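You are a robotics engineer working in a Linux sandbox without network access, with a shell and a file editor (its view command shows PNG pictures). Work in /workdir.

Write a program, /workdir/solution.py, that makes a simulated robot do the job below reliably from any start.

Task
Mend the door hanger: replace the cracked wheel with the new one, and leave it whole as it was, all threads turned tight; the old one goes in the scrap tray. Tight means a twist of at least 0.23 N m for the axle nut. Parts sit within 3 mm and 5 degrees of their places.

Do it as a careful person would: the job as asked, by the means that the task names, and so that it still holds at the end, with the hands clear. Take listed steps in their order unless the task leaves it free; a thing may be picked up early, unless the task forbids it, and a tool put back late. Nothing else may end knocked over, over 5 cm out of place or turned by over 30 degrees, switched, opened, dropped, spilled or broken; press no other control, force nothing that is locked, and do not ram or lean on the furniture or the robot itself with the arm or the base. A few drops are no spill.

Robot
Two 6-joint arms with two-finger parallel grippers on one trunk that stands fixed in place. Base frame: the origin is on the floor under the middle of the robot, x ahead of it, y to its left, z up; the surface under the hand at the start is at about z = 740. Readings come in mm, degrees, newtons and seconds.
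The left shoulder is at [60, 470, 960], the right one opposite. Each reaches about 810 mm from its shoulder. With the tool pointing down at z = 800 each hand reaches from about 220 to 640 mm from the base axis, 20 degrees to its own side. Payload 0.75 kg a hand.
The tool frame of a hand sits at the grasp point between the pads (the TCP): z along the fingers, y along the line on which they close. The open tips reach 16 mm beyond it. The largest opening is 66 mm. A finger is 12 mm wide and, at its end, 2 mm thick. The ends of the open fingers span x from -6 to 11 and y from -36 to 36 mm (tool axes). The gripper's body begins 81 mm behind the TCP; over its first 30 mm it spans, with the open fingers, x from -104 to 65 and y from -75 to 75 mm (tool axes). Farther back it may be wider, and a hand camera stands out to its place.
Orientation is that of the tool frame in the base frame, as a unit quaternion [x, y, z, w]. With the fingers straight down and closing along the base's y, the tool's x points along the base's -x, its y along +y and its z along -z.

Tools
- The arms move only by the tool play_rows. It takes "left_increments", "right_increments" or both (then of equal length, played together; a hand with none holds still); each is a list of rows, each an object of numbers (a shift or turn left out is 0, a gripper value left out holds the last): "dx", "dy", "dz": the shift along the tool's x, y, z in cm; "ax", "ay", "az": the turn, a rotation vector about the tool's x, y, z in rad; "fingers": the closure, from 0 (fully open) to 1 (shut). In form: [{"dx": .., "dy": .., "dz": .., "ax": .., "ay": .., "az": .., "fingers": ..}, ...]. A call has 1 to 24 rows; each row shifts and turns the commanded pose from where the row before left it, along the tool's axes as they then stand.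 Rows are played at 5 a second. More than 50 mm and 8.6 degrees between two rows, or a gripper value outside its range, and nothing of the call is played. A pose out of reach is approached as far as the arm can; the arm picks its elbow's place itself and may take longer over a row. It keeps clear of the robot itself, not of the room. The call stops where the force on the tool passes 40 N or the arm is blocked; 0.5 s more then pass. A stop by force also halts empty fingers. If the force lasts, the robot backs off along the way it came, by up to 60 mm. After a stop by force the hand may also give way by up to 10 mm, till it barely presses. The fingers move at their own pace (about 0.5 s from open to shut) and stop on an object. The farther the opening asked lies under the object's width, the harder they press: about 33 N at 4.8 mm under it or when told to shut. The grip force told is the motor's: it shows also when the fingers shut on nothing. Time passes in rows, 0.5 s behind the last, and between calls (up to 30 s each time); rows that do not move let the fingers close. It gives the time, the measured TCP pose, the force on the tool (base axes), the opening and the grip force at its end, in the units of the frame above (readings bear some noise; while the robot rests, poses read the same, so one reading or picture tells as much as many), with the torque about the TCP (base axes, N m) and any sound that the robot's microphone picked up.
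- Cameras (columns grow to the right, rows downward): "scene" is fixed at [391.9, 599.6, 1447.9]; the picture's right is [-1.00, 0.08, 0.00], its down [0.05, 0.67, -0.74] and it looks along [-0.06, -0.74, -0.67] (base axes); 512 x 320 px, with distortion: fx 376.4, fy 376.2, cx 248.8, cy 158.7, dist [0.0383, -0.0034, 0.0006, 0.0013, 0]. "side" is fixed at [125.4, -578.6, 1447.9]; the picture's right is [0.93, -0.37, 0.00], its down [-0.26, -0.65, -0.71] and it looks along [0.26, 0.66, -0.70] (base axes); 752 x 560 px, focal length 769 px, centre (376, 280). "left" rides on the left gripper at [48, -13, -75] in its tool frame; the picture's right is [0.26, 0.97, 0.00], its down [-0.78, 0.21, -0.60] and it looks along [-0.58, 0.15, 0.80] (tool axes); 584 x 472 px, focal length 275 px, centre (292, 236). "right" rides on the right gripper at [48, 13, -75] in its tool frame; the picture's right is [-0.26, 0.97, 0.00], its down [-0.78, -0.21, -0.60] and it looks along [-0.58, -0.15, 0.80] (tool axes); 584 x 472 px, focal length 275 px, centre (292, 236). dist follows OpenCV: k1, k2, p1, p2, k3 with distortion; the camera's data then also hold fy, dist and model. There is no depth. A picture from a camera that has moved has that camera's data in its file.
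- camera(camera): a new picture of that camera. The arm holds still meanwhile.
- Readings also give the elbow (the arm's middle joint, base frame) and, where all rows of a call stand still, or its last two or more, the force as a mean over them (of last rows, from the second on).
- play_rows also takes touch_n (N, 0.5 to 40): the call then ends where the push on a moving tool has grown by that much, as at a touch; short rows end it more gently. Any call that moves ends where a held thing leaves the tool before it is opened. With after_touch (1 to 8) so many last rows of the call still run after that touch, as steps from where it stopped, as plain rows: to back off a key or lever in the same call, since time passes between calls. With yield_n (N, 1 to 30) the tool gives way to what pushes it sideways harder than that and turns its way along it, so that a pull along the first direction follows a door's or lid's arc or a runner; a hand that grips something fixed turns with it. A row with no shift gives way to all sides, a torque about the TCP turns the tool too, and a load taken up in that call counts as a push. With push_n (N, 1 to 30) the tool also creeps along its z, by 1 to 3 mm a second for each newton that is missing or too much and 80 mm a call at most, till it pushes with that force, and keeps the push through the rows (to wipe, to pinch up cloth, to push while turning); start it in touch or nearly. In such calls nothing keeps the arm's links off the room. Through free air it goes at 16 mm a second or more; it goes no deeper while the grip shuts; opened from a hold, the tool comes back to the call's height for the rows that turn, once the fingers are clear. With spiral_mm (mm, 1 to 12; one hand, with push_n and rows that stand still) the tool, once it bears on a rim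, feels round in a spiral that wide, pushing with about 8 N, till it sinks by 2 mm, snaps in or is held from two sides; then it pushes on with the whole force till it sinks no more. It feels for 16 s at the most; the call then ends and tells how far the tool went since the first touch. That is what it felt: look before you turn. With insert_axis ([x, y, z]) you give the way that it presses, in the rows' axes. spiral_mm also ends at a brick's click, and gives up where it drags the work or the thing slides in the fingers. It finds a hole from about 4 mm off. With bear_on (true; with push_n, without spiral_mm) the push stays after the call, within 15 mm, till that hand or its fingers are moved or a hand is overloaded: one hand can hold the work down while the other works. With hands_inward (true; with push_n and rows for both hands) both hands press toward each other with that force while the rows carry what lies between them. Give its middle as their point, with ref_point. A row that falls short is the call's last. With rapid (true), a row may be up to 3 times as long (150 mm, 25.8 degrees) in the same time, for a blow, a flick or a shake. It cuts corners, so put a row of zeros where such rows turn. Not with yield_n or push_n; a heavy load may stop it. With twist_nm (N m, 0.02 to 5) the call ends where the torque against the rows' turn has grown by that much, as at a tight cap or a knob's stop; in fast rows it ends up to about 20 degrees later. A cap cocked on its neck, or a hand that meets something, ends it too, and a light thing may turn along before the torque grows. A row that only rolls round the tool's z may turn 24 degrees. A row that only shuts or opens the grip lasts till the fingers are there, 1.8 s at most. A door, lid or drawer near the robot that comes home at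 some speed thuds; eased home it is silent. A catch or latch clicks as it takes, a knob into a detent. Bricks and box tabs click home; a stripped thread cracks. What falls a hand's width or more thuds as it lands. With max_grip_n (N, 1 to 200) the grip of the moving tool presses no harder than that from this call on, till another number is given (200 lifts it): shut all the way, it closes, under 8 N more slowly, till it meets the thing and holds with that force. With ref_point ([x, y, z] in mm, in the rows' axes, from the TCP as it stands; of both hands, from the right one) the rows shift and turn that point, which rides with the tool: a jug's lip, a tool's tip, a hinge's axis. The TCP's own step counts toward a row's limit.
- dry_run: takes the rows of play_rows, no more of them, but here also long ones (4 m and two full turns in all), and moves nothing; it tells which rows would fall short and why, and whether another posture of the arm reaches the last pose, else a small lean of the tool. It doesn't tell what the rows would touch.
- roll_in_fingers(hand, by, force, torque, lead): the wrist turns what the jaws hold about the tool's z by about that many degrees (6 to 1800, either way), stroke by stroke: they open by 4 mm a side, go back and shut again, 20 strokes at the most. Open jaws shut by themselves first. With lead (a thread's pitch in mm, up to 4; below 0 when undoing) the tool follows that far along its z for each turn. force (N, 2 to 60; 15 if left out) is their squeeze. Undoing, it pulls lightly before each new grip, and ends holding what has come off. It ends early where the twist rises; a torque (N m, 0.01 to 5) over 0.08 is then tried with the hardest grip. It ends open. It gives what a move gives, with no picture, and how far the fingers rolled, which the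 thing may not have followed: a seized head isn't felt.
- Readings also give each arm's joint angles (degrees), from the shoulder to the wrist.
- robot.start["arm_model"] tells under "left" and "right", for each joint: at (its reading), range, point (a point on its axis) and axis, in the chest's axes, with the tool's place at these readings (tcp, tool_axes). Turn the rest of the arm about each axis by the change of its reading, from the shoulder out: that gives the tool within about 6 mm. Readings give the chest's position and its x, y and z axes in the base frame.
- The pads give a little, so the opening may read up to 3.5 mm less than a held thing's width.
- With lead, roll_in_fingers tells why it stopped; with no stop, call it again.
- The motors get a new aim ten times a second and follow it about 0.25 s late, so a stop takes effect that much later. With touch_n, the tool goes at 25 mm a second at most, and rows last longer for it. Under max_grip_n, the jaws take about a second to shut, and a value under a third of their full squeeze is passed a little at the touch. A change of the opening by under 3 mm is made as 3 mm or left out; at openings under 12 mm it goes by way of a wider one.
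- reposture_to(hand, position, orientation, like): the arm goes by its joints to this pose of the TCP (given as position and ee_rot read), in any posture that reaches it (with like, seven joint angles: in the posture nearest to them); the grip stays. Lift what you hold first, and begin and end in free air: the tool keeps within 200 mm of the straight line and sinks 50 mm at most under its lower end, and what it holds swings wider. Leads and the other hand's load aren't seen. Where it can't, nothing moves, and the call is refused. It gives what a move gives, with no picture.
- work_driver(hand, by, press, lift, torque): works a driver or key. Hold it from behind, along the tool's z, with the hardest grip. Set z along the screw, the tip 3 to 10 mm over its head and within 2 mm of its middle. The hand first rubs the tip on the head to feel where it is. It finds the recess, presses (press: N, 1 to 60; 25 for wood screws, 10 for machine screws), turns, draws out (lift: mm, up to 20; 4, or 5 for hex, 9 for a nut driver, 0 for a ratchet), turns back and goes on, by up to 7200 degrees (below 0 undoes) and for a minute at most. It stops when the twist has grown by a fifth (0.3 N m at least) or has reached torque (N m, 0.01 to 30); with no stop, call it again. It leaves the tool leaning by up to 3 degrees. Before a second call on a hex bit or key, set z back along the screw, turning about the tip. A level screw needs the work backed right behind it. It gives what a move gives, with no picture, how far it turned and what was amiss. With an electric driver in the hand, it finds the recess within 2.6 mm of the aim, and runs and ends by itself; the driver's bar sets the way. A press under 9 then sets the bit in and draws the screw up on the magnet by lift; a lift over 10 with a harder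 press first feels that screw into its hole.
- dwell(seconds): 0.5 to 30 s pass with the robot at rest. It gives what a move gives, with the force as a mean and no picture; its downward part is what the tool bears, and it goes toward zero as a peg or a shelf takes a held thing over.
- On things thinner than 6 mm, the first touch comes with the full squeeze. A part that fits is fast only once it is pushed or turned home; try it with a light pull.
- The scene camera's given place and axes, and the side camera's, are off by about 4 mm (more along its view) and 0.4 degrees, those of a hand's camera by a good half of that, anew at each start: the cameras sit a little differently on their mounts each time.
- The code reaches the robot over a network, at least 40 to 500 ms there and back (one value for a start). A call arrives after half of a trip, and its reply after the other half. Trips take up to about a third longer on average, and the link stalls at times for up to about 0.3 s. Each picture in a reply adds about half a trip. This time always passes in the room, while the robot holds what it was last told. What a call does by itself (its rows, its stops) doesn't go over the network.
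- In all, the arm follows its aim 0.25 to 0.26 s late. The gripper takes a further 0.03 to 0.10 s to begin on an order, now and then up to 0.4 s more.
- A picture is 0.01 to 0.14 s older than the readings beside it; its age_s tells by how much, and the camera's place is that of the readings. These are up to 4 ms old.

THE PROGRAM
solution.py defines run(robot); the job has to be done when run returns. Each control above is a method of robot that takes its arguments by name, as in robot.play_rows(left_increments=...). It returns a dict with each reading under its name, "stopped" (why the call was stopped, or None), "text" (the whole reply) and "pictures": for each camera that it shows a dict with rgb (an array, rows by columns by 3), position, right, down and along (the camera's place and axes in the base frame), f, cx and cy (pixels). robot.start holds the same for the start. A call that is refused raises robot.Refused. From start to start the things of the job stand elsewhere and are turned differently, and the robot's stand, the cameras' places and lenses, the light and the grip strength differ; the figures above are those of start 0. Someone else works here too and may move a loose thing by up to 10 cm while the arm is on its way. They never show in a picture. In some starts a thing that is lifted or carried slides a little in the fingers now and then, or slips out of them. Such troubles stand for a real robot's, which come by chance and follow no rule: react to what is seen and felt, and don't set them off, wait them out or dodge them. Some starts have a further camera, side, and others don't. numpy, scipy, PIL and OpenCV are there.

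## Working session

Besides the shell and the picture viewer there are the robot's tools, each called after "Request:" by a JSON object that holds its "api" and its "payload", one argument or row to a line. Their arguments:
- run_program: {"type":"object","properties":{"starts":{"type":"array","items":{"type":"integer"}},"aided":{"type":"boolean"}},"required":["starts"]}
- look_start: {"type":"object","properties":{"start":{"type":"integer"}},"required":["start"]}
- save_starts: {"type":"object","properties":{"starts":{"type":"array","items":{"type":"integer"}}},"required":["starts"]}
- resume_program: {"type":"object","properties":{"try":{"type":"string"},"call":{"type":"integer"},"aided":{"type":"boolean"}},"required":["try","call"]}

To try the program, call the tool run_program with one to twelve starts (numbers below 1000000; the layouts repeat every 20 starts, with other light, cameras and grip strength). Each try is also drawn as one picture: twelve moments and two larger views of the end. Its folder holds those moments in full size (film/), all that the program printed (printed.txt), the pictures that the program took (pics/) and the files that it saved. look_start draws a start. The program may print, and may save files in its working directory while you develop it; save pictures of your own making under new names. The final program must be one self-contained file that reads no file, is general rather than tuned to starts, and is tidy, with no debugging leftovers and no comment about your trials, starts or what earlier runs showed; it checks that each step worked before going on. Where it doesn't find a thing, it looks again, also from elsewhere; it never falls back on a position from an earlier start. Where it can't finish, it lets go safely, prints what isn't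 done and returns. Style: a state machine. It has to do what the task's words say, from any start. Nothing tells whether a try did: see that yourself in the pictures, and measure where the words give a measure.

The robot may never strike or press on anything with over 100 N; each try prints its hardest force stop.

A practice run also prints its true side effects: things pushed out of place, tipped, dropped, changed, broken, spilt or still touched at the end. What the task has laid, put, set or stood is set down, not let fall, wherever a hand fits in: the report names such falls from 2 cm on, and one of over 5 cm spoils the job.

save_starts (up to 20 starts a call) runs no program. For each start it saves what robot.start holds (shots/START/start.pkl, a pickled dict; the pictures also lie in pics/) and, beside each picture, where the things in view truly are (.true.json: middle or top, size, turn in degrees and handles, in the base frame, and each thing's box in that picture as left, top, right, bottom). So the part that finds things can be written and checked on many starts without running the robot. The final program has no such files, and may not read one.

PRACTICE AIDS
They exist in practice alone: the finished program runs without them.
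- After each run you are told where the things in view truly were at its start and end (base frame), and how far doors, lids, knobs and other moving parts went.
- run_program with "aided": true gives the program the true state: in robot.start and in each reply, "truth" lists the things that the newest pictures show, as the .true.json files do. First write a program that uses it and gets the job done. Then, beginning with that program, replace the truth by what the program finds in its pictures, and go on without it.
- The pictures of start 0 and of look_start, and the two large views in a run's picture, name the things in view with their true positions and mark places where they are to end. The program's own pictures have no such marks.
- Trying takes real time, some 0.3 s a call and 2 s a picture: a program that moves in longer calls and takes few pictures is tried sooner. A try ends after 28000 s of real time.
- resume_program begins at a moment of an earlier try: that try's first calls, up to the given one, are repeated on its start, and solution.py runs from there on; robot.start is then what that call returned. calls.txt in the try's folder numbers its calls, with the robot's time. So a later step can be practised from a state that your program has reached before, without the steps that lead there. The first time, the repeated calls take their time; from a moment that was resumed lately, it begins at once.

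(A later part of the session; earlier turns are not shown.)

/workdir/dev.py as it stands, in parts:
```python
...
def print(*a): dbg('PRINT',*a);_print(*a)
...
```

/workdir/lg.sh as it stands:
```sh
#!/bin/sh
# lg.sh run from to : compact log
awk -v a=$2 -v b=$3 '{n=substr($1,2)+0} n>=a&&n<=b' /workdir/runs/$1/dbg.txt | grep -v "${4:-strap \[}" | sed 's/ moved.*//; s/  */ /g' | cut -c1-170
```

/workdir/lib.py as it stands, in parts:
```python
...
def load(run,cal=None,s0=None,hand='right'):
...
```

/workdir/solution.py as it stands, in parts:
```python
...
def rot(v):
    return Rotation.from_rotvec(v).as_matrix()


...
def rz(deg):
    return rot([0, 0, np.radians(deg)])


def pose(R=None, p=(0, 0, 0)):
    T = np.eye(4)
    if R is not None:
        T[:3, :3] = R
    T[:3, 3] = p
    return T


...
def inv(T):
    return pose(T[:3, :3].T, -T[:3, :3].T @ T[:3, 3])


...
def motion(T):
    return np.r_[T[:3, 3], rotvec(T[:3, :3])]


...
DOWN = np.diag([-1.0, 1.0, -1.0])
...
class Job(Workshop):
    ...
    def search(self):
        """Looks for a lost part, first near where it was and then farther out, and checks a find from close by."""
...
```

```bash
cd /workdir; ./lg.sh 023_start1 204 209 ; ./lg.sh 023_start1 210 440 'strap \[\|settled\|grip 0 16\|learn\|fly\|grasp' | cut -c1-140 | grep -v 'roll [123][0-9][0-9]\|roll 60' | head -150
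```

```text
[204] track cracked wheel pic [35] share 0.98 merit 0.6 [-142.02 232.23 41.97] tilt 0.77 yaw 46.89 ERR [ 2.01 -0.74 0.97] 1
[204] track scrap tray pic [35] share 0.6 merit 0.15 [-142.67 233.29 0.39] tilt 0.35 yaw 63.57 ERR [ 1.41 0.31 -0.11] 0
[204] == set_down the cracked wheel tray left t=395
[205] go [-148.46 234.88 27.45] miss [ -0.91 1.66 -17.9 0.78 0.39 -0.05] F [0.2 0.9 1.3] w 55.4
[206] go [-148.46 234.88 17.45] miss [ -0.85 1.53 -27.79 0.74 0.38 -0.05] F [0.2 1. 0.5] w 55.4
[207] grip 66.0 65.9 0.0
[207] == confirm the cracked wheel tray left t=398
[208] go [-147.61 232.94 56.35] miss [ 0.53 0.89 -2.13 0.42 -0.21 0.04] F [-1.02 1.28 -6.69] w 65.9
[209] fly left [-147.61 232.94 90.36] yaw 164.56 lean 26.25 slack 291.33 at [-145.08 233.54 94.82]
[210] track cracked wheel pic [36] share 0.93 merit 0.56 [-148.89 242.25 15. ] tilt 0.19 yaw 46.36 ERR [ 0.13 -0.72 -0. ] 0
[210] == pick the new wheel seat left t=400
[214] track new wheel pic [37] share 0.78 merit 0.73 [-159.76 -217.52 10.35] tilt 0.19 yaw -96.25 ERR [ 0.24 -0.56 -0.65] 0
[215] go [-155.42 -218.02 61.33] miss [-0.06 0.08 0.26 0.16 0.13 0.13] F [-6.05 -5.33 3.98] w 65.9
[216] go [-155.42 -218.1 43.82] miss [ 1.14 -0.78 1.09 -0.15 -0.11 0.06] F [0.83 0.56 4.49] w 65.9
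[217] go [-155.42 -218.02 17.82] miss [ 2.06 0.75 1.68 0.34 -0.6 -0.13] F [-6.29 -3.45 5.03] w 65.9
[220] grip 0 55.1 28.9
[221] go [-154.43 -217.82 36.2 ] miss [-1.77 -1.57 -3.3 -0.37 0.23 0.4 ] F [-0.27 0.78 -9.87] w 55.1
[221] == carry the new wheel seat right t=413
[222] go [-152.66 -216.25 75.44] miss [-0.36 1.01 -0.52 0.16 0.19 0.04] F [ 0.27 -0.37 -9.33] w 55.1
[224] track new wheel pic [38] share 0.8 merit 0.55 [ 0.84 -0.89 116.3 ] tilt 0.4 yaw 150.57 ERR [-0.19 0.12 0.3 ] 0
[224] == fit the new wheel seat right t=419
[225] go [ -2. -4.68 113.61] miss [ 0.18 -0. 0.15 -0.21 -0.21 -0.1 ] F [-4.66 -5.1 1.8 ] w 55.1
[226] go [-2. -4.68 95.61] miss [-0.1 -0.29 0.36 0.19 0.14 0.42] F [1.96 1.41 3.32] w 55.1
[227] go [-2. -4.68 84.61] miss [-0.15 -0.56 -1.06 0.16 0.14 -0.02] F [-0.29 -0.06 2.9 ] w 55.1
[228] go [-2. -4.68 58.61] miss [-0.22 -0.73 -1.91 -0.17 0.03 -0.08] F [1.75 2.23 8.23] w 55.1
[229] grip 66.0 65.9 0.0
[229] == confirm the new wheel seat right t=428
[230] go [-1.89 -3.97 96.09] miss [ 1.64 2.77 12.9 0.54 -0.63 -0.09] F [-0.02 0.9 -6.39] w 65.9
[232] track new wheel pic [39] share 0.8 merit 0.6 [ 0.82 0.3 54.02] tilt 0.25 yaw 150.44 ERR [0.79 0.32 0.02] 0
[232] == pick the collar seat right t=430
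[234] track brass collar pic [40] share 0.91 merit 0.96 [ 21.26 -193.02 3.03] tilt 0.09 yaw -8.92 ERR [-0.74 -0.02 -0.97] 0
[235] go [ 19.94 -196.04 60.58] miss [-1.04 0.6 -0.24 -0.4 0.19 -0.15] F [-11.59 -6.63 2.09] w 35.9
[236] go [ 19.96 -196.04 28.34] miss [ 1.16 -0.59 0.36 0.26 -0.31 -0.08] F [1.53 0.34 4.13] w 35.9
[237] go [ 19.94 -196.04 16.74] miss [ 0.01 -0.39 -0.06 0. 0.31 0.33] F [1.42 1.64 4.27] w 35.9
[238] grip 0 24.6 28.9
[239] go [ 19.3 -195.97 35.11] miss [-1.35 -0.51 -1.75 -0. 0.02 0.02] F [ 2.46 1.27 -7.36] w 24.6
[239] == carry the collar seat right t=438
[240] go [ 20.66 -195.46 41.89] miss [-0.78 -0.47 -0.97 -0.16 0.28 -0. ] F [ 7.48 3.85 -7.06] w 24.6
[242] track brass collar pic [41] share 0.91 merit 0.54 [ 1.7 0.23 108.75] tilt 1.0 yaw -14.68 ERR [ 0.7 0.23 -0.25] 1
[242] == fit the collar seat right t=443
[243] go [ -0.85 -3.14 112.67] miss [ 1.04 -0.52 0.32 0.14 0.03 0.17] F [-0.9 -0.28 2.69] w 24.6
[245] go [-0.85 -3.14 94.67] miss [ 0.54 0.61 0.58 -0.06 0.2 -0.09] F [4.22 4.43 3.19] w 24.6
[251] go [-0.85 -3.14 83.67] miss [-0.07 -0.64 0.45 -0.16 -0. 0.25] F [-14.2 -14.3 1.01] w 24.6
[252] go [-0.85 -3.14 79.87] miss [ 0.02 -0.72 -1.83 -0.1 0.11 -0.01] F [5.65 6.42 7.22] w 24.6
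[253] grip 35.8 35.4 0.1
[253] == confirm the collar seat right t=458
[254] go [ -0.95 -2.59 120.81] miss [ 2.33 3.1 16.21 1.19 -1. -0.01] F [ 1.51 1.7 -6.26] w 35.4
[256] track brass collar pic [42] share 0.88 merit 0.57 [ 0.41 0.23 68.14] tilt 0.36 yaw -14.57 ERR [ 0.41 0.23 -0.86] 0
[256] == pick the cheek plate seat right t=460
[258] track cheek plate pic [43] share 0.91 merit 1.04 [ -47.21 -223.97 4.27] tilt 1.01 yaw -0.09 ERR [-0.21 0.03 0.37] 0
[259] go [ -47.06 -227.46 63.46] miss [-0.13 -0.03 -0.29 -0.04 0.1 -0.18] F [ 0.33 0.65 -0.59] w 46.4
[260] go [ -46.93 -227.46 29.53] miss [ 1.52 1.05 2.7 0.06 -0.35 0.24] F [-1.33 -0.36 3.66] w 46.4
[261] go [ -47.06 -227.46 17.93] miss [-1.31 -0.43 -1.67 -0.16 0.07 -0.11] F [-6.35 -3.57 4.24] w 46.4
[264] grip 0 35.6 29.2
[265] go [ -45.42 -226.14 39.34] miss [-3.58 -1.12 -6.44 -0.16 0.93 0.14] F [ 0.23 -0.3 -10.34] w 35.6
[265] == carry the cheek plate seat right t=470
[267] track cheek plate pic [44] share 0.97 merit 0.78 [ 1.93 -31.91 109.84] tilt 0.75 yaw 0.28 ERR [ 0.93 0.1 -0.06] 2
[267] == fit the cheek plate seat right t=474
[268] go [ 0.97 -34.18 115.68] miss [ 0.99 0.21 2.89 0.78 -0.22 -0.29] F [-5.97 -5.61 0.4 ] w 35.6
[273] go [ 0.97 -34.18 103.68] miss [ 0.62 0.36 1.39 -0.03 -0.18 0.06] F [4.37 4.49 0.84] w 35.6
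[274] go [ 0.97 -34.18 91.88] miss [ 0.31 0.22 -2.19 -0.11 0.01 0.05] F [-4.59 -4.52 5.55] w 35.6
[275] grip 46.5 46.7 0.1
[275] == confirm the cheek plate seat right t=485
[276] go [ 1.01 -34.13 112.9 ] miss [ 0.77 0.55 8.92 0.57 -0.61 -0.03] F [-0.99 -0.41 -5.83] w 46.7
[278] track cheek plate pic [45] share 0.96 merit 0.57 [ 0.57 -32.06 78.72] tilt 0.71 yaw 0.41 ERR [ 0.58 -0.06 0.82] 0
[278] == pick the axle nut seat right t=488
[280] track axle nut pic [46] share 0.89 merit 0.93 [ -0.41 -140.47 3.68] tilt 0.2 yaw 119.89 ERR [-0.41 -0.47 -0.32] 0
[281] go [ 0.98 -140.42 86.03] miss [-0.04 0.8 0.08 0.42 0.07 -0.04] F [ 3.43 3.08 -0.68] w 27.8
[282] go [ 0.98 -140.38 29.5 ] miss [ 0.06 0.99 0.73 0.05 0.12 -0.14] F [0.77 0.86 4.23] w 27.8
[283] go [ 0.98 -140.42 17.5 ] miss [-1.06 -0.98 -0.36 -0.25 -0.02 0.14] F [-7.94 -5.77 4.37] w 27.8
[286] go [ 1.35 -141.07 36.93] miss [-0.52 -1.03 -3.3 -0.47 0.14 0.6 ] F [ 1.96 1.53 -7.81] w 16.2
[286] == carry the axle nut seat right t=497
[288] track axle nut pic [47] share 0.94 merit 0.41 [ -0.49 0.4 112.68] tilt 1.14 yaw -118.91 ERR [ 0.51 0.4 -0.32] 1
[288] == fit the axle nut seat right t=502
[289] go [ 0.38 0.59 116.43] miss [ 2.31 -1.27 4.51 0.14 0.1 -0.15] F [6.48 6.36 3.25] w 16.2
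[291] go [ 0.38 0.59 109.43] miss [-1. -0.91 -4.3 -0.35 0.05 0.01] F [7.78 6.73 2.45] w 16.2
[292] go [ 0.38 0.59 109.43] miss [-0.54 -0.45 -1.47 -0.35 0.26 0.11] F [17.07 15.66 4.7 ] w 16.2
[293] go [ 1.54 0.13 107.43] miss [-0.02 -0.36 -3.15 0.16 0.35 -0.28] F [-7.19 -7.88 -0.04] w 16.2
[294] grip 27.3 27.3 0.0
[294] == confirm the axle nut seat right t=516
[295] go [ 1.62 0.55 131.15] miss [-1.46 -1.13 3.63 0.23 -0.12 0.06] F [ 4.86 5.26 -5.03] w 27.3
[297] track axle nut pic [48] share 0.97 merit 0.74 [ 0.71 -0.19 94.66] tilt 0.2 yaw 140.83 ERR [-0.29 -0.19 0.66] 0
[297] == screw the axle nut seat right t=519
[299] track axle nut pic [49] share 0.98 merit 0.78 [ 0.63 -0.02 94.74] tilt 0.31 yaw 140.76 ERR [-0.37 -0.02 0.74] 0
[300] go [ 0.95 -0. 122.04] miss [-0.92 -0.38 -2.18 -0.21 0.12 0.17] F [-16.62 -17.68 -1.39] w 31.1
[301] go [ 0.95 -0. 108.04] miss [-0.72 -0.33 -1.53 -0.06 0.15 0.13] F [5.19 5.12 3.43] w 31.1
[312] go [ 0.57 0.02 103.56] miss [-0.1 -0.09 -4.05 -0.2 0.2 -0. ] F [13.32 13.74 10.51] w 16.2
[313] roll -321.91 twist -167.91 torque 0.04 w 16.2 [ 0.89 -0.46 105.95] F [0.67 0.92 4.28]
[316] go [ 1.17 -0. 101.86] miss [-0.07 0.04 -4.01 -0.24 -0.03 -0.24] F [3.72 3.31 9.3 ] w 16.2
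[317] roll -300.01 twist -167.81 torque 0.05 w 16.2 [ 1.05 0.02 104.73] F [-15.86 -16.99 0.63]
[323] roll -300.0 twist -168.11 torque 0.02 w 16.2 [ -0.68 -0.46 103.91] F [-2.75 -2.76 -3.75]
[329] roll -299.99 twist -167.8 torque 0.05 w 16.2 [ 1.33 1.25 101.72] F [-3.97 -2.69 2.06]
[336] roll -300.31 twist -167.5 torque 0.06 w 16.2 [ 0.72 0.54 101.13] F [-3.71 -2.97 3.33]
[346] roll -300.49 twist -167.4 torque 0.05 w 16.2 [-0.95 -0.7 99.26] F [7.55 7.88 3.02]
[352] STOPPED stopped in row 19 (right hand): the torque grew by the amount asked; the commanded pose is now the measured one
[353] roll -300.79 twist -9.12 torque 0.06 w 16.7 [-1.32 -0.84 99.45] F [10.95 11.19 4.06]
[354] roll -3 twist -11.0 torque 0.34 w 16.7 [-1.7 -0.89 99.48] F [-10.08 -11.14 0.19]
[355] grip 27.3 27.8 0.1
[355] == confirm the axle nut seat right t=620
[356] go [ -1.58 -0.9 121.7 ] miss [ 0.91 0.37 7.1 0.1 -0.38 0.03] F [-2.69 -2.58 -5.33] w 27.8
[358] track axle nut pic [50] share 1.0 merit 0.81 [-1.53 -0.68 87.37] tilt 0.45 yaw -14.79 ERR [-0.53 -0.68 1.37] 0
[358] == pick the post's nut seat right t=623
[360] track axle nut pic [51] share 0.81 merit 0.97 [ -73.43 -123.51 3.75] tilt 0.4 yaw 0.38 ERR [-0.43 -0.51 -0.25] 0
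[361] go [ -71.75 -120.73 61.96] miss [ 0.9 -0.06 -0.04 -0.38 0.09 0.03] F [10.1 10.03 -4.69] w 27.8
[362] go [ -71.69 -120.76 29.26] miss [-0.96 -0.92 -0.63 0.15 -0.1 -0.11] F [-7.52 -7.16 4.1 ] w 27.8
[363] go [ -71.75 -120.73 17.26] miss [ 0.39 0.84 0.1 -0.06 0.1 -0. ] F [1.28 1.67 4.46] w 27.8
[368] go [ -70.9 -120.14 37.04] miss [-1.45 -1.94 -5.18 -0.59 0.44 -0.21] F [ 0.61 0.81 -7.83] w 16.2
[368] == carry the post's nut seat right t=633
[370] track axle nut pic [52] share 0.85 merit 0.18 [ -2.15 -63.58 114.7 ] tilt 0.55 yaw 58.87 ERR [ 0.85 -0.58 -0.3 ] 1
[372] track axle nut pic [53] share 0.85 merit 0.37 [ -0.72 -63.48 119.39] tilt 0.53 yaw 119.14 ERR [ 0.28 0.52 -0.61] 0
[372] == fit the post's nut seat right t=640
[373] go [ -4.74 -64.01 114.12] miss [-0.05 1.28 -0.13 0.07 0.07 -0.01] F [2.57 1.27 4.05] w 16.2
[379] go [ -4.74 -64.01 107.12] miss [-0.2 0.01 -1.19 -0.08 -0.01 0.01] F [-7.64 -6.63 3.38] w 16.2
[380] go [ -0.92 -60.72 105.12] miss [-0.02 -0.25 -2.95 -0.24 0.28 -0.32] F [-11.02 -10.22 -4.77] w 16.2
[381] grip 27.3 27.3 0.1
[381] == confirm the post's nut seat right t=655
[382] go [ 1. -59.07 130.2 ] miss [ 0.97 0.6 1.66 -0.15 0.16 -0.02] F [ 0.77 0.68 -6.56] w 27.3
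[384] track axle nut pic [54] share 1.0 merit 0.86 [ -1.33 -64.24 94.93] tilt 0.3 yaw 19.89 ERR [ 0.67 -0.24 0.93] 0
[384] == screw the post's nut seat right t=658
[386] track axle nut pic [55] share 1.0 merit 0.82 [ -1.33 -64.01 94.92] tilt 0.41 yaw 19.68 ERR [ 0.67 -0.01 0.92] 0
[387] go [ -1.32 -63.6 122.22] miss [-0.62 1.05 1.17 0.23 -0.18 0.08] F [1.49 2.1 4.26] w 31.1
[388] go [ -1.32 -63.6 108.22] miss [-0.28 0.15 -1. 0.06 -0.09 0.02] F [1.98 1.15 4.13] w 31.1
[393] go [ -1.68 -63.91 103.53] miss [-0.07 -0.18 -3.88 -0.18 0.08 0.03] F [ 8.38 8.31 10.89] w 16.2
[394] roll -325.49 twist -167.7 torque 0.08 w 16.2 [ -1.51 -64.21 105.81] F [5.89 5.62 8.71]
[398] go [ 0.11 -63.93 102.73] miss [-0.13 -0.11 -4.01 -0.04 0.07 -0.01] F [ 3.69 2.64 11.28] w 16.2
[399] roll -300.22 twist -167.1 torque 0.02 w 16.2 [ 0.62 -63.01 105.33] F [-4.06 -3.71 5.39]
[404] roll -300.89 twist -167.6 torque 0.01 w 16.2 [ -1.79 -64.94 106.24] F [ 7.31 5.5 -1.66]
[408] roll -300.49 twist -167.79 torque 0.03 w 15.9 [ -1.31 -64.15 102.83] F [-1.99 -3.18 4.78]
[413] roll -300.21 twist -167.69 torque 0.02 w 16.2 [ -1.63 -64.59 102.41] F [ 5.65 5.34 -0.48]
[418] roll -300.89 twist -167.81 torque 0.04 w 16.2 [ -1.42 -63.19 101.31] F [4.07 3.12 0.27]
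[423] STOPPED stopped in row 18 (right hand): the torque grew by the amount asked; the commanded pose is now the measured one
[424] roll -299.1 twist -3.6 torque 0.06 w 16.5 [ -0.67 -63.89 100.58] F [7.13 6.07 2.76]
[425] roll -3 twist -5.1 torque 0.4 w 16.5 [ -0.75 -63.9 100.55] F [6.07 4.92 2.89]
[426] grip 27.3 27.5 0.1
[426] == confirm the post's nut seat right t=739
[427] go [ -0.74 -63.92 121.9 ] miss [-0.46 -0.48 1.17 0.03 -0.04 0.04] F [ 0.72 0.36 -6.66] w 27.5
[429] track axle nut pic [56] share 1.0 merit 0.85 [ -1.39 -63.92 87.52] tilt 0.31 yaw -135.4 ERR [-0.39 -0.92 1.52] 0
[429] == inspect None seat right t=742
[433] track scrap tray pic [57] share 0.58 merit 0.29 [-142.63 233.44 0.35] tilt 0.6 yaw 63.26 ERR [ 1.51 0.42 -0.16] 0
[433] track cracked wheel pic [57] share 0.98 merit 0.78 [-149.09 242.84 14.99] tilt 0.35 yaw 46.22 ERR [-0.07 -0.13 -0.01] 0
[435] track cheek plate pic [58] share 0.99 merit 0.48 [ -0.96 -31.32 78.31] tilt 1.02 yaw 0.78 ERR [ 0.04 -0.32 0.41] 0
[435] track axle nut pic [58] share 1.0 merit 0.59 [-1.29 0.31 87.46] tilt 0.5 yaw -14.41 ERR [-0.29 -0.69 1.46] 0
[435] track axle nut pic [58] share 1.0 merit 0.61 [ -1.61 -62.96 87.15] tilt 0.54 yaw -135.49 ERR [-0.61 0.04 1.15] 0
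[435] == finish None seat left t=750
[437] PRINT calls 438 pics 58 real 753 wait 680 undone 0
```

View /workdir/runs/023_start1/film.png

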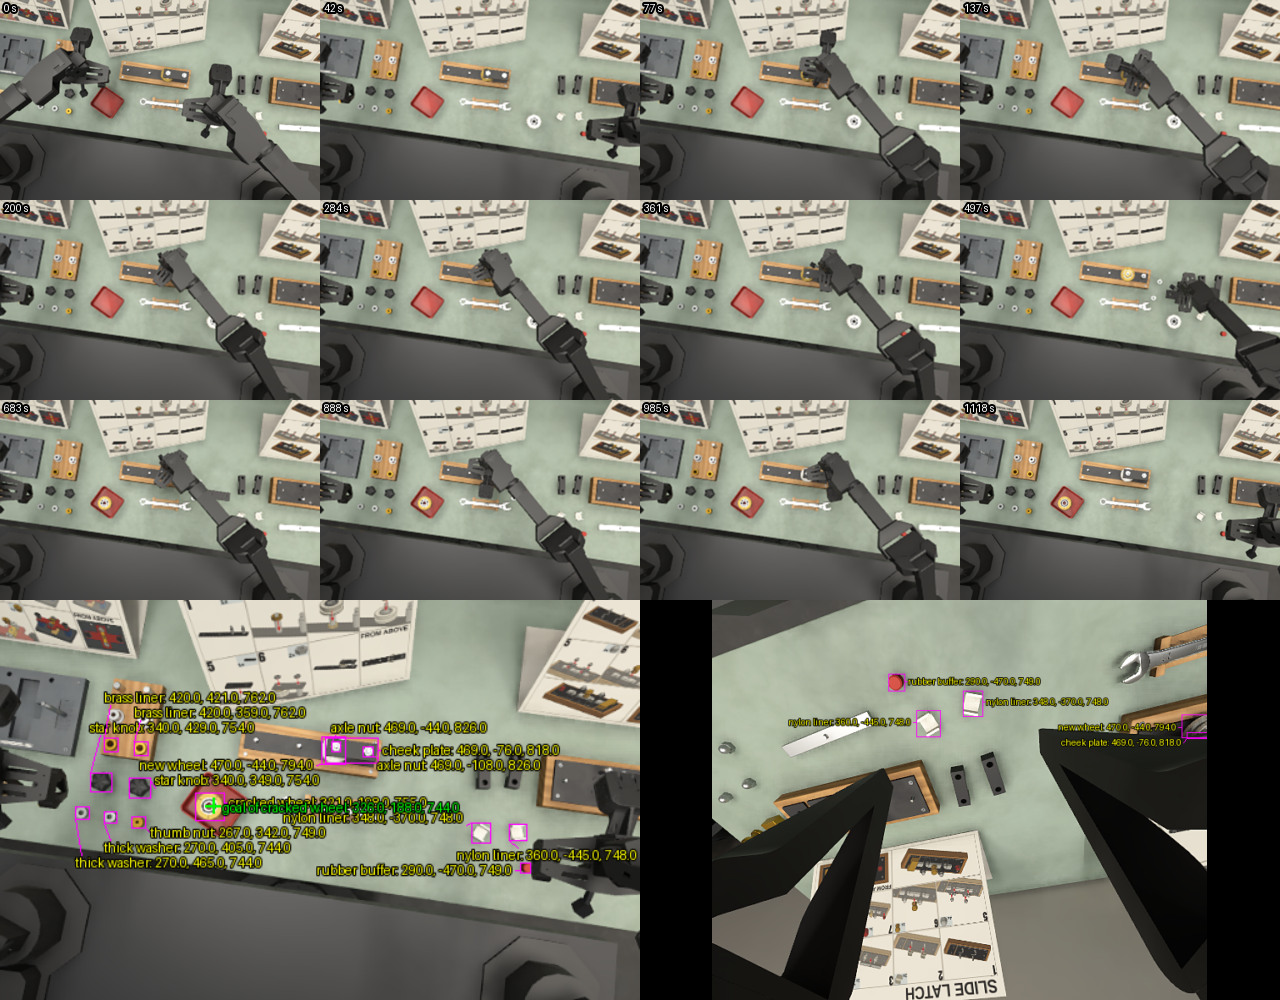

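```bash
cd /workdir; python3 - <<'E'
import pickle,glob,re,collections
L=pickle.load(open('runs/023_start1/log.pkl','rb'))
for i in (203,205,206,207,208):
    print(i,L[i][0],L[i][2]['text'][:900]);print()
c=collections.Counter()
for f in glob.glob('runs/*/log.pkl'):
    for n,k,r in pickle.load(open(f,'rb'))[1:]:
        if n=='play_rows':
            for line in r['text'].split('\n'):
                if not re.match(r'^(left_|right_|time_s|chest|truth)',line): c[re.sub(r'[-\d.]+','#',line)[:260]]+=1
for a,b in c.most_common(30): print(b,a)
E
```

```text
203 play_rows time_s: 579.4
left_position: [320.2, 186.5, 787.1]
left_ee_rot: [0.966, -0.135, 0.217, 0.031]
left_wrist_force: [2.7, -2.1, 2.7]
left_wrist_torque: [0.23, -0.06, 0.17]
left_grip_width: 55.4
left_gripper_force: 29.3
left_joint angles: [55.6, 19.6, 0.0, 128.6, -54.5, 19.6, -90.3]
left_elbow: [149.0, 341.2, 1222.9]
left hand out of reach, approached as far as the arm can: row 19 (row 19: the arm would meet the robot's body; short by 5.0 mm and 2.0 degrees)
right_position: [298.8, -376.2, 1053.7]
right_ee_rot: [0.011, 1.0, 0.005, 0.008]
right_wrist_force: [2.7, 0.0, 0.0]
right_wrist_torque: [-0.1, 0.04, -0.04]
right_grip_width: 65.9
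right_gripper_force: 0.0
right_joint angles: [21.3, -20.1, 0.0, 111.7, 0.3, 87.2, 22.5]
right_elbow: [16.2, -487.0, 1262.0]
left joints allow a turn about the tool's z of: [80.0, -260.0]
chest position: [0.1, -0.1, 960.0]
chest axes: [[1.0, 0.0, 0.0], [0.0, 1.0, 

205 play_rows time_s: 581.5
left_position: [320.3, 186.0, 786.0]
left_ee_rot: [0.962, -0.15, 0.226, 0.036]
left_wrist_force: [0.2, 0.9, 1.3]
left_wrist_torque: [-0.19, 0.07, -0.12]
left_grip_width: 55.4
left_gripper_force: 28.7
left_joint angles: [55.6, 19.7, 0.0, 129.5, -60.1, 18.3, -86.4]
left_elbow: [149.1, 340.2, 1222.2]
left hand out of reach, approached as far as the arm can: row 2 (row 2: the arm would meet the robot's body; short by 23.0 mm and 1.0 degrees)
right_position: [298.8, -376.2, 1053.7]
right_ee_rot: [0.011, 1.0, 0.006, 0.009]
right_wrist_force: [2.4, 0.6, 1.3]
right_wrist_torque: [-0.03, 0.03, -0.02]
right_grip_width: 65.9
right_gripper_force: 0.1
right_joint angles: [21.3, -20.1, 0.0, 111.7, 0.3, 87.2, 22.5]
right_elbow: [16.2, -487.0, 1262.0]
left joints allow a turn about the tool's z of: [90.0, -260.0]
chest position: [0.1, -0.1, 960.0]
chest axes: [[1.0, 0.0, 0.0], [0.0, 1.0, 0

206 play_rows time_s: 582.5
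left_position: [320.2, 186.1, 785.9]
left_ee_rot: [0.962, -0.15, 0.226, 0.035]
left_wrist_force: [0.2, 1.0, 0.5]
left_wrist_torque: [-0.16, 0.05, -0.12]
left_grip_width: 55.4
left_gripper_force: 28.7
left_joint angles: [55.6, 19.7, 0.0, 129.5, -60.1, 18.3, -86.4]
left_elbow: [149.1, 340.2, 1222.2]
left hand out of reach, approached as far as the arm can: row 1 (row 1: the arm would meet the robot's body; short by 7.0 mm and 0.0 degrees)
right_position: [298.8, -376.2, 1053.8]
right_ee_rot: [0.011, 1.0, 0.006, 0.009]
right_wrist_force: [1.8, 0.5, -0.2]
right_wrist_torque: [-0.03, 0.02, -0.03]
right_grip_width: 65.9
right_gripper_force: 0.2
right_joint angles: [21.3, -20.1, 0.0, 111.7, 0.3, 87.2, 22.5]
right_elbow: [16.2, -487.0, 1262.0]
left joints allow a turn about the tool's z of: [90.0, -260.0]
chest position: [0.1, -0.1, 960.0]
chest axes: [[1.0, 0.0, 0.0], [0.0, 1.0, 0

207 play_rows time_s: 584.4
left_position: [320.2, 185.8, 786.0]
left_ee_rot: [0.961, -0.153, 0.227, 0.035]
left_wrist_force: [1.4, -0.3, 2.0]
left_mean force: [1.3, -0.55, 1.46]
left_wrist_torque: [-0.01, 0.06, 0.08]
left_grip_width: 65.9
left_gripper_force: 0.0
left_joint angles: [55.7, 19.7, 0.0, 129.5, -60.7, 18.3, -86.1]
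left_elbow: [149.1, 340.2, 1222.2]
right_position: [298.8, -376.3, 1053.8]
right_ee_rot: [0.011, 1.0, 0.006, 0.009]
right_wrist_force: [2.4, 1.5, 0.5]
right_mean force: [1.93, 1.18, 0.0]
right_wrist_torque: [0.0, 0.01, -0.04]
right_grip_width: 65.9
right_gripper_force: 0.0
right_joint angles: [21.3, -20.1, 0.0, 111.7, 0.3, 87.2, 22.4]
right_elbow: [16.2, -487.0, 1262.0]
left joints allow a turn about the tool's z of: [90.0, -260.0]
chest position: [0.1, -0.1, 960.0]
chest axes: [[1.0, 0.0, 0.0], [0.0, 1.0, 0.0], [0.0, 0.0, 1.0]]

208 play_rows time_s: 586.2
left_position: [319.8, 184.9, 799.3]
left_ee_rot: [0.961, -0.153, 0.226, 0.039]
left_wrist_force: [-1.4, 1.6, -6.9]
left_mean force: [-1.02, 1.28, -6.69]
left_wrist_torque: [-0.21, 0.01, -0.11]
left_grip_width: 65.9
left_gripper_force: 0.0
left_joint angles: [55.6, 17.3, 0.0, 129.5, -54.5, 19.2, -92.5]
left_elbow: [142.0, 350.0, 1229.0]
right_position: [298.8, -376.3, 1053.9]
right_ee_rot: [0.011, 1.0, 0.006, 0.009]
right_wrist_force: [2.0, 1.2, 0.3]
right_mean force: [1.81, 1.13, 0.13]
right_wrist_torque: [-0.03, 0.02, 0.01]
right_grip_width: 65.9
right_gripper_force: 0.1
right_joint angles: [21.3, -20.1, 0.0, 111.7, 0.3, 87.2, 22.4]
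right_elbow: [16.2, -487.0, 1262.0]
left joints allow a turn about the tool's z of: [80.0, -260.0]
chest position: [0.1, -0.1, 960.0]
chest axes: [[1.0, 0.0, 0.0], [0.0, 1.0, 0.0], [0.0, 0.0, 1.0]]

2758 right joints allow a turn about the tool's z of: [#, #]
452 left joints allow a turn about the tool's z of: [#, #]
151 stops so far: #, the hardest at # N
6 stopped in row # (right hand): the torque grew by the amount asked; the commanded pose is now the measured one
3 left hand out of reach, approached as far as the arm can: row # (row #: the arm would meet the robot's body; short by # mm and # degrees)
2 stopped in row # (right hand): the held thing left the tool; the commanded pose is now the measured one
1 the right tool went since the first touch: [#, #, #]
```

```bash
cd /workdir; cat > e15.py <<'E'

def run(robot):
    import re
    st=dict(robot.start)
    for hand,s in (('left',1),('right',-1)):
        T0=pose(Rotation.from_quat(st[hand+'_ee_rot']).as_matrix(),st[hand+'_position'])
        for yaw,lean in ((0,0),(90,0),(-90,0),(160,0),(-160,0),(0,30),(160,25),(-160,25)):
            out=[]
            for y,z in ((0,760),(150,760),(300,760),(400,760),(150,850),(300,850),(150,950)):
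                if hand=='right' and y!=150: continue
                R=rot([0,np.radians(-lean),0])@rz(yaw)@DOWN
                way=[pose(rz(yaw/2)@DOWN,(400,s*200,900))]+[pose(R,(x,s*y,z)) for x in range(380,159,-10)]
                rows=[];a=T0
                for b in way:
                    m=motion(inv(a)@b);a=b
                    rows.append(dict(zip(('dx','dy','dz','ax','ay','az'),map(float,m/[10,10,10,1,1,1]))))
                r=robot.dry_run(**{hand+'_increments':rows})
                m=re.search(r'row (\d+): ([^;]*); short by ([\d.]+)',r['text'])
                if not out and yaw==0 and lean==0: print(r['text'][:400])
                out.append(f"({y},{z}) "+(f"{380-10*(int(m[1])-2)+float(m[3]):.0f} {m[2][-9:]}" if m else 'ok'))
            print(hand,yaw,lean,'|'.join(out))
E
cat src/[a-e]_*.py e15.py > solution.py
```

```text
(no output)
```

Request:
{"api": "run_program", "payload": {
  "starts": [1,3]
}}

```text
start 1: the program ran to its end; ended at 18 s after 80 calls; force stops 0; side effects: none; picture: runs/024_start1/film.png
truly, at the start (base frame, mm): new wheel middle [310.0, -262.0, 751.0], turned -91.0 degrees; cheek plate middle [470.0, -77.0, 818.0], turned -90.0 degrees; axle nut middle [470.0, -45.0, 826.0], turned -90.0 degrees; axle nut middle [470.0, -109.0, 826.0], turned -90.0 degrees; cracked wheel middle [470.0, -45.0, 794.0], turned -90.0 degrees; scrap top [326.0, 188.0, 744.0], turned -117.0 degrees; scrap tray middle [326.0, 188.0, 754.0], turned -117.0 degrees; star knob middle [340.0, 349.0, 754.0], turned 0.0 degrees; brass liner middle [420.0, 359.0, 762.0], turned 0.0 degrees; drill bushing middle [480.0, 359.0, 763.0], turned 0.0 degrees; combination spanner middle [354.0, -53.0, 757.0], turned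 -87.0 degrees; thumb nut middle [267.0, 342.0, 749.0], turned 0.0 degrees; hanger strap middle [470.0, 7.0, 801.0], turned -90.0 degrees; spanner rest middle [354.0, -53.0, 747.0], turned -87.0 degrees; stop pin middle [540.0, 359.0, 772.0], turned 0.0 degrees; brass liner middle [420.0, 421.0, 762.0], turned 0.0 degrees
truly, at the end (base frame, mm): new wheel middle [310.0, -262.0, 751.0], turned -91.0 degrees; cheek plate middle [470.0, -77.0, 818.0], turned -90.0 degrees; axle nut middle [470.0, -45.0, 826.0], turned -90.0 degrees; axle nut middle [470.0, -109.0, 826.0], turned -90.0 degrees; cracked wheel middle [470.0, -45.0, 794.0], turned -90.0 degrees; scrap top [326.0, 188.0, 744.0], turned -117.0 degrees; scrap tray middle [326.0, 188.0, 754.0], turned -117.0 degrees; star knob middle [340.0, 349.0, 754.0], turned 0.0 degrees; brass liner middle [420.0, 359.0, 762.0], turned 0.0 degrees; drill bushing middle [480.0, 359.0, 763.0], turned 0.0 degrees; combination spanner middle [354.0, -53.0, 757.0], turned -87.0 degrees; thumb nut middle [267.0, 342.0, 749.0], turned 0.0 degrees; hanger strap middle [470.0, 7.0, 801.0], turned -90.0 degrees; spanner rest middle [354.0, -53.0, 747.0], turned -87.0 degrees; stop pin middle [540.0, 359.0, 772.0], turned 0.0 degrees; brass liner middle [420.0, 421.0, 762.0], turned 0.0 degrees
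left hand would fall short: row 20, 21, 22, 23, 24 (row 20: the arm would meet the robot's body; short by 4.0 mm and 0.0 degrees; no clear posture reaches the last pose from here)
left 0 0 (0,760) 204 ot's body|(150,760) 229 ot's body|(300,760) 231 ot's body|(400,760) 233 ot's body|(150,850) ok|(300,850) ok|(150,950) ok
left 90 0 (0,760) 236 ot's body|(150,760) 236 ot's body|(300,760) 236 ot's body|(400,760) 249 ot's body|(150,850) ok|(300,850) ok|(150,950) ok
left -90 0 (0,760) 236 ot's body|(150,760) 236 ot's body|(300,760) 236 ot's body|(400,760) 249 ot's body|(150,850) ok|(300,850) ok|(150,950) ok
left 160 0 (0,760) 483 shoulder)|(150,760) 430 shoulder)|(300,760) 405 shoulder)|(400,760) 273 ot's body|(150,850) 405 shoulder)|(300,850) 398 shoulder)|(150,950) 405 shoulder)
left -160 0 (0,760) 222 ot's body|(150,760) 222 ot's body|(300,760) 222 ot's body|(400,760) 237 ot's body|(150,850) ok|(300,850) ok|(150,950) ok
left 0 30 (0,760) 272 ot's body|(150,760) 273 ot's body|(300,760) 273 ot's body|(400,760) 299 shoulder)|(150,850) 175 ot's body|(300,850) 176 ot's body|(150,950) ok
left 160 25 (0,760) 503 shoulder)|(150,760) 448 shoulder)|(300,760) 442 shoulder)|(400,760) 437 shoulder)|(150,850) 413 shoulder)|(300,850) 415 shoulder)|(150,950) 411 shoulder)
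left -160 25 (0,760) 326 ot's body|(150,760) 326 ot's body|(300,760) 326 ot's body|(400,760) 326 ot's body|(150,850) 181 ot's body|(300,850) 182 ot's body|(150,950) ok
right hand would fall short: row 18, 19, 20, 21, 22, 23, 24 (row 18: the arm would meet the robot's body; short by 10.0 mm and 0.0 degrees; no clear posture reaches the last pose from here)
right 0 0 (150,760) 230 ot's body|(150,850) ok|(150,950) ok
right 90 0 (150,760) 236 ot's body|(150,850) ok|(150,950) ok
right -90 0 (150,760) 236 ot's body|(150,850) ok|(150,950) ok
right 160 0 (150,760) 222 ot's body|(150,850) ok|(150,950) ok
right -160 0 (150,760) 430 shoulder)|(150,850) 405 shoulder)|(150,950) 405 shoulder)
right 0 30 (150,760) 274 ot's body|(150,850) 176 ot's body|(150,950) ok
right 160 25 (150,760) 328 ot's body|(150,850) 182 ot's body|(150,950) ok
right -160 25 (150,760) 448 shoulder)|(150,850) 413 shoulder)|(150,950) 411 shoulder)

start 3: the program ran to its end; ended at 34 s after 80 calls; force stops 0; side effects: none; picture: runs/024_start3/film.png
truly, at the start (base frame, mm): new wheel middle [416.0, -343.0, 751.0], turned -125.0 degrees; cheek plate middle [520.0, -127.0, 818.0], turned -90.0 degrees; axle nut middle [520.0, -95.0, 826.0], turned -90.0 degrees; axle nut middle [520.0, -159.0, 826.0], turned -90.0 degrees; cracked wheel middle [520.0, -95.0, 794.0], turned -90.0 degrees; scrap top [334.0, 152.0, 744.0], turned -71.0 degrees; combination spanner middle [417.0, -112.0, 757.0], turned -64.0 degrees; spanner rest middle [416.0, -113.0, 747.0], turned -64.0 degrees; scrap tray middle [334.0, 152.0, 754.0], turned -71.0 degrees; hanger strap middle [520.0, -43.0, 801.0], turned -90.0 degrees; thumb nut middle [317.0, 292.0, 749.0], turned 0.0 degrees; star knob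 middle [390.0, 299.0, 754.0], turned 0.0 degrees; thick washer middle [320.0, 355.0, 744.0], turned 0.0 degrees; brass liner middle [470.0, 309.0, 762.0], turned 0.0 degrees; nylon liner middle [398.0, -420.0, 748.0], turned -115.0 degrees; star knob middle [390.0, 379.0, 754.0], turned 0.0 degrees
truly, at the end (base frame, mm): new wheel middle [416.0, -343.0, 751.0], turned -125.0 degrees; cheek plate middle [520.0, -127.0, 818.0], turned -90.0 degrees; axle nut middle [520.0, -95.0, 826.0], turned -90.0 degrees; axle nut middle [520.0, -159.0, 826.0], turned -90.0 degrees; cracked wheel middle [520.0, -95.0, 794.0], turned -90.0 degrees; scrap top [334.0, 152.0, 744.0], turned -71.0 degrees; combination spanner middle [417.0, -112.0, 757.0], turned -64.0 degrees; spanner rest middle [416.0, -113.0, 747.0], turned -64.0 degrees; scrap tray middle [334.0, 152.0, 754.0], turned -71.0 degrees; hanger strap middle [520.0, -43.0, 801.0], turned -90.0 degrees; thumb nut middle [317.0, 292.0, 749.0], turned 0.0 degrees; star knob middle [390.0, 299.0, 754.0], turned 0.0 degrees; thick washer middle [320.0, 355.0, 744.0], turned 0.0 degrees; brass liner middle [470.0, 309.0, 762.0], turned 0.0 degrees; nylon liner middle [398.0, -420.0, 748.0], turned -115.0 degrees; star knob middle [390.0, 379.0, 754.0], turned 0.0 degrees
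left hand would fall short: row 20, 21, 22, 23, 24 (row 20: the arm would meet the robot's body; short by 4.0 mm and 0.0 degrees; no clear posture reaches the last pose from here)
left 0 0 (0,760) 204 ot's body|(150,760) 204 ot's body|(300,760) 231 ot's body|(400,760) 233 ot's body|(150,850) ok|(300,850) ok|(150,950) ok
left 90 0 (0,760) 236 ot's body|(150,760) 236 ot's body|(300,760) 236 ot's body|(400,760) 249 ot's body|(150,850) ok|(300,850) ok|(150,950) ok
left -90 0 (0,760) 237 ot's body|(150,760) 237 ot's body|(300,760) 236 ot's body|(400,760) 245 ot's body|(150,850) ok|(300,850) ok|(150,950) ok
left 160 0 (0,760) 483 shoulder)|(150,760) 429 shoulder)|(300,760) 405 shoulder)|(400,760) 274 ot's body|(150,850) 406 shoulder)|(300,850) 396 shoulder)|(150,950) 406 shoulder)
left -160 0 (0,760) 223 ot's body|(150,760) 223 ot's body|(300,760) 223 ot's body|(400,760) 237 ot's body|(150,850) ok|(300,850) ok|(150,950) ok
left 0 30 (0,760) 274 ot's body|(150,760) 274 ot's body|(300,760) 274 ot's body|(400,760) 302 shoulder)|(150,850) ok|(300,850) 177 ot's body|(150,950) ok
left 160 25 (0,760) 501 shoulder)|(150,760) 447 shoulder)|(300,760) 441 shoulder)|(400,760) 435 shoulder)|(150,850) 412 shoulder)|(300,850) 414 shoulder)|(150,950) 410 shoulder)
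left -160 25 (0,760) 328 ot's body|(150,760) 328 ot's body|(300,760) 328 ot's body|(400,760) 328 ot's body|(150,850) 181 ot's body|(300,850) 182 ot's body|(150,950) ok
right hand would fall short: row 20, 21, 22, 23, 24 (row 20: the arm would meet the robot's body; short by 3.0 mm and 0.0 degrees; no clear posture reaches the last pose from here)
right 0 0 (150,760) 203 ot's body|(150,850) ok|(150,950) ok
right 90 0 (150,760) 236 ot's body|(150,850) ok|(150,950) ok
right -90 0 (150,760) 236 ot's body|(150,850) ok|(150,950) ok
right 160 0 (150,760) 223 ot's body|(150,850) ok|(150,950) ok
right -160 0 (150,760) 430 shoulder)|(150,850) 405 shoulder)|(150,950) 405 shoulder)
right 0 30 (150,760) 274 ot's body|(150,850) ok|(150,950) ok
right 160 25 (150,760) 328 ot's body|(150,850) 181 ot's body|(150,950) ok
right -160 25 (150,760) 447 shoulder)|(150,850) 413 shoulder)|(150,950) 411 shoulder)
```

```bash
cd /workdir; python3 - <<'E'
from lib import *
for run,idx in (('023_start1',(228,229,230,231,252,253,254,275,276)),):
    L=pickle.load(open(f'runs/{run}/log.pkl','rb'))
    for i in idx:
        r=L[i][2];rows=L[i][1]['right_increments']
        print(i,r['time_s'],r['right_position'],r['right_joint angles'],r['right_wrist_force'],r.get('right_mean force'),len(rows),np.round([sum(x.get(k,0) for x in rows)*10 for k in('dx','dy','dz')],1))
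E
grep -h ' go ' runs/023_*/dbg.txt runs/022_*/dbg.txt | sed 's/[][]/ /g' | awk '{if ($9>4||$9<-6.5) print}' | sed 's/  */ /g' | head -40
```

```text
228 633.9 [467.6, -47.5, 801.9] [45.4, 52.7, 0.0, 55.8, 2.1, 63.6, 164.5] [1.4, 2.7, 8.3] [1.75, 2.23, 8.23] 10 [-4.9  0.  27.4]
229 636.2 [467.5, -47.6, 802.0] [45.4, 52.6, 0.0, 55.8, 2.2, 63.6, 164.5] [-4.1, -4.1, -1.3] [-1.36, -1.38, -0.12] 5 [0. 0. 0.]
230 638.2 [465.7, -50.5, 824.6] [45.3, 50.8, 0.0, 54.9, 2.2, 67.2, 164.4] [1.2, 1.1, -6.0] [-0.02, 0.9, -6.39] 6 [ 13.2   1.8 -53.6]
231 640.1 [467.8, -47.7, 846.1] [45.3, 49.4, 0.0, 53.3, 2.1, 69.4, 164.6] [3.3, 1.9, -6.3] [2.01, 1.4, -6.58] 6 [  6.5  -1.1 -22. ]
252 680.5 [468.2, -46.2, 822.8] [46.0, 59.0, 0.0, 38.8, 0.2, 81.1, 166.6] [4.8, 6.8, 6.8] [5.65, 6.42, 7.22] 5 [-1.2 -0.2  5.1]
253 682.8 [468.2, -46.3, 822.7] [46.0, 59.0, 0.0, 38.9, 0.2, 81.1, 166.6] [4.7, 3.9, -0.1] [5.12, 5.09, 0.74] 5 [0. 0. 0.]
254 684.8 [465.9, -49.4, 845.6] [46.0, 58.6, 0.0, 35.2, 0.1, 86.7, 166.6] [0.9, 1.2, -6.3] [1.51, 1.7, -6.26] 6 [  4.6   1.  -56.2]
275 727.2 [470.3, -77.8, 835.1] [43.5, 50.9, 0.0, 52.1, 0.6, 75.5, 133.7] [4.4, 4.7, 1.7] [4.82, 4.22, 1.48] 5 [0. 0. 0.]
276 729.0 [469.4, -78.4, 845.1] [43.5, 50.9, 0.0, 50.3, 0.6, 78.2, 133.7] [0.3, 0.2, -6.4] [-0.99, -0.41, -5.83] 5 [  3.5   3.9 -37.2]
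 100 go 1.15 0.9 115.03 miss -2.55 -2.4 -12.36 -0.75 0.74 -0.09 F -3.98 -4.27 -4.99 w 16.2
 109 go -0.05 -139.94 41.26 miss -0.89 0.47 5.15 0.06 0.34 -0.09 F 7.41 5.38 -6.44 w 27.0
 157 go -73.43 -123.09 41.52 miss -0.88 0.32 6.85 0.61 -0.4 -0.11 F -0.52 -0.26 -7.16 w 27.0
 167 go 1.39 -34.53 118.36 miss -2.61 -1.85 -9.78 -1.13 1.03 -0.01 F 1.29 2.06 -9.06 w 35.6
 173 go -46.82 -226.83 41.24 miss -0.77 -0.27 5.84 0.04 0.02 -0.11 F -0.52 -0.12 -7.71 w 46.7
 188 go 18.62 -197.66 41.33 miss -0.32 0.53 5.51 0.08 -0.02 -0.31 F 0.96 0.45 -7.43 w 36.2
 205 go -148.46 234.88 27.45 miss -0.91 1.66 -17.9 0.78 0.39 -0.05 F 0.2 0.9 1.3 w 55.4
 206 go -148.46 234.88 17.45 miss -0.85 1.53 -27.79 0.74 0.38 -0.05 F 0.2 1. 0.5 w 55.4
 230 go -1.89 -3.97 96.09 miss 1.64 2.77 12.9 0.54 -0.63 -0.09 F -0.02 0.9 -6.39 w 65.9
 254 go -0.95 -2.59 120.81 miss 2.33 3.1 16.21 1.19 -1. -0.01 F 1.51 1.7 -6.26 w 35.4
 276 go 1.01 -34.13 112.9 miss 0.77 0.55 8.92 0.57 -0.61 -0.03 F -0.99 -0.41 -5.83 w 46.7
 289 go 0.38 0.59 116.43 miss 2.31 -1.27 4.51 0.14 0.1 -0.15 F 6.48 6.36 3.25 w 16.2
 356 go -1.58 -0.9 121.7 miss 0.91 0.37 7.1 0.1 -0.38 0.03 F -2.69 -2.58 -5.33 w 27.8
 77 go 1.08 -140.43 82.97 miss -0.74 -0.59 5.78 0.04 -0.26 0.07 F -0.68 -0.41 -7.37 w 27.0
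 131 go -81.34 92.63 41.39 miss 1.44 3.59 10.95 0.82 -0.79 0.2 F -0.49 0.11 -6.68 w 27.0
 148 go -198.39 -69.39 41.3 miss -2.05 -0.41 4.55 0.38 0.14 -0.36 F -1.44 -1.1 -8.57 w 46.7
 159 go 5.49 0.74 118.13 miss -4. -3.1 -13.08 -0.94 1.31 0.02 F 0.92 0.13 -7.17 w 24.0
 165 go -126.1 -127.44 41.12 miss -0.99 -2.12 5.41 -0.24 0.03 -0.04 F -0.91 -1.41 -8.09 w 35.9
 181 go -143.44 135.25 53.17 miss 2.12 4.03 11.68 1.18 -0.63 -0.43 F -0.47 0.02 -6.92 w 65.9
 202 go -127.55 259.28 57.4 miss -0.09 -1.15 10.09 -0.08 -0.36 0.03 F 0.12 -0.78 -7.13 w 65.9
 225 go 5.6 0.08 83.7 miss -2.08 -1.74 -6.52 -0.3 0.5 -0.1 F -17.27 -14.55 0.22 w 53.5
 231 go 5.36 0.38 96.13 miss 1.63 1.58 13.46 0.53 -0.63 0.21 F -0.54 -0.11 -7.1 w 65.6
 249 go 4.95 -1.08 117.25 miss 3.17 2.36 13.63 0.69 -0.99 -0.44 F -0.43 -0.21 -6.98 w 36.2
 275 go 0.39 -34.67 112.95 miss 1.49 1.43 8.5 0.55 -0.61 -0.05 F 0.21 0.07 -6.92 w 46.7
 79 go -0.37 -63.92 114.73 miss -2.42 -2.04 -7.42 -0.53 0.76 -0.03 F -0.78 -0.43 -7.01 w 16.0
 160 go -53.99 -143.08 41.16 miss -3.48 -2.87 -7.85 -0.7 0.81 -0.09 F -2.01 -0.71 -7.06 w 27.0
 82 go 3.24 -138.95 83.25 miss 0.7 0.1 6.08 0.54 -0.27 0.04 F -0.43 -0.68 -7.31 w 27.0
```

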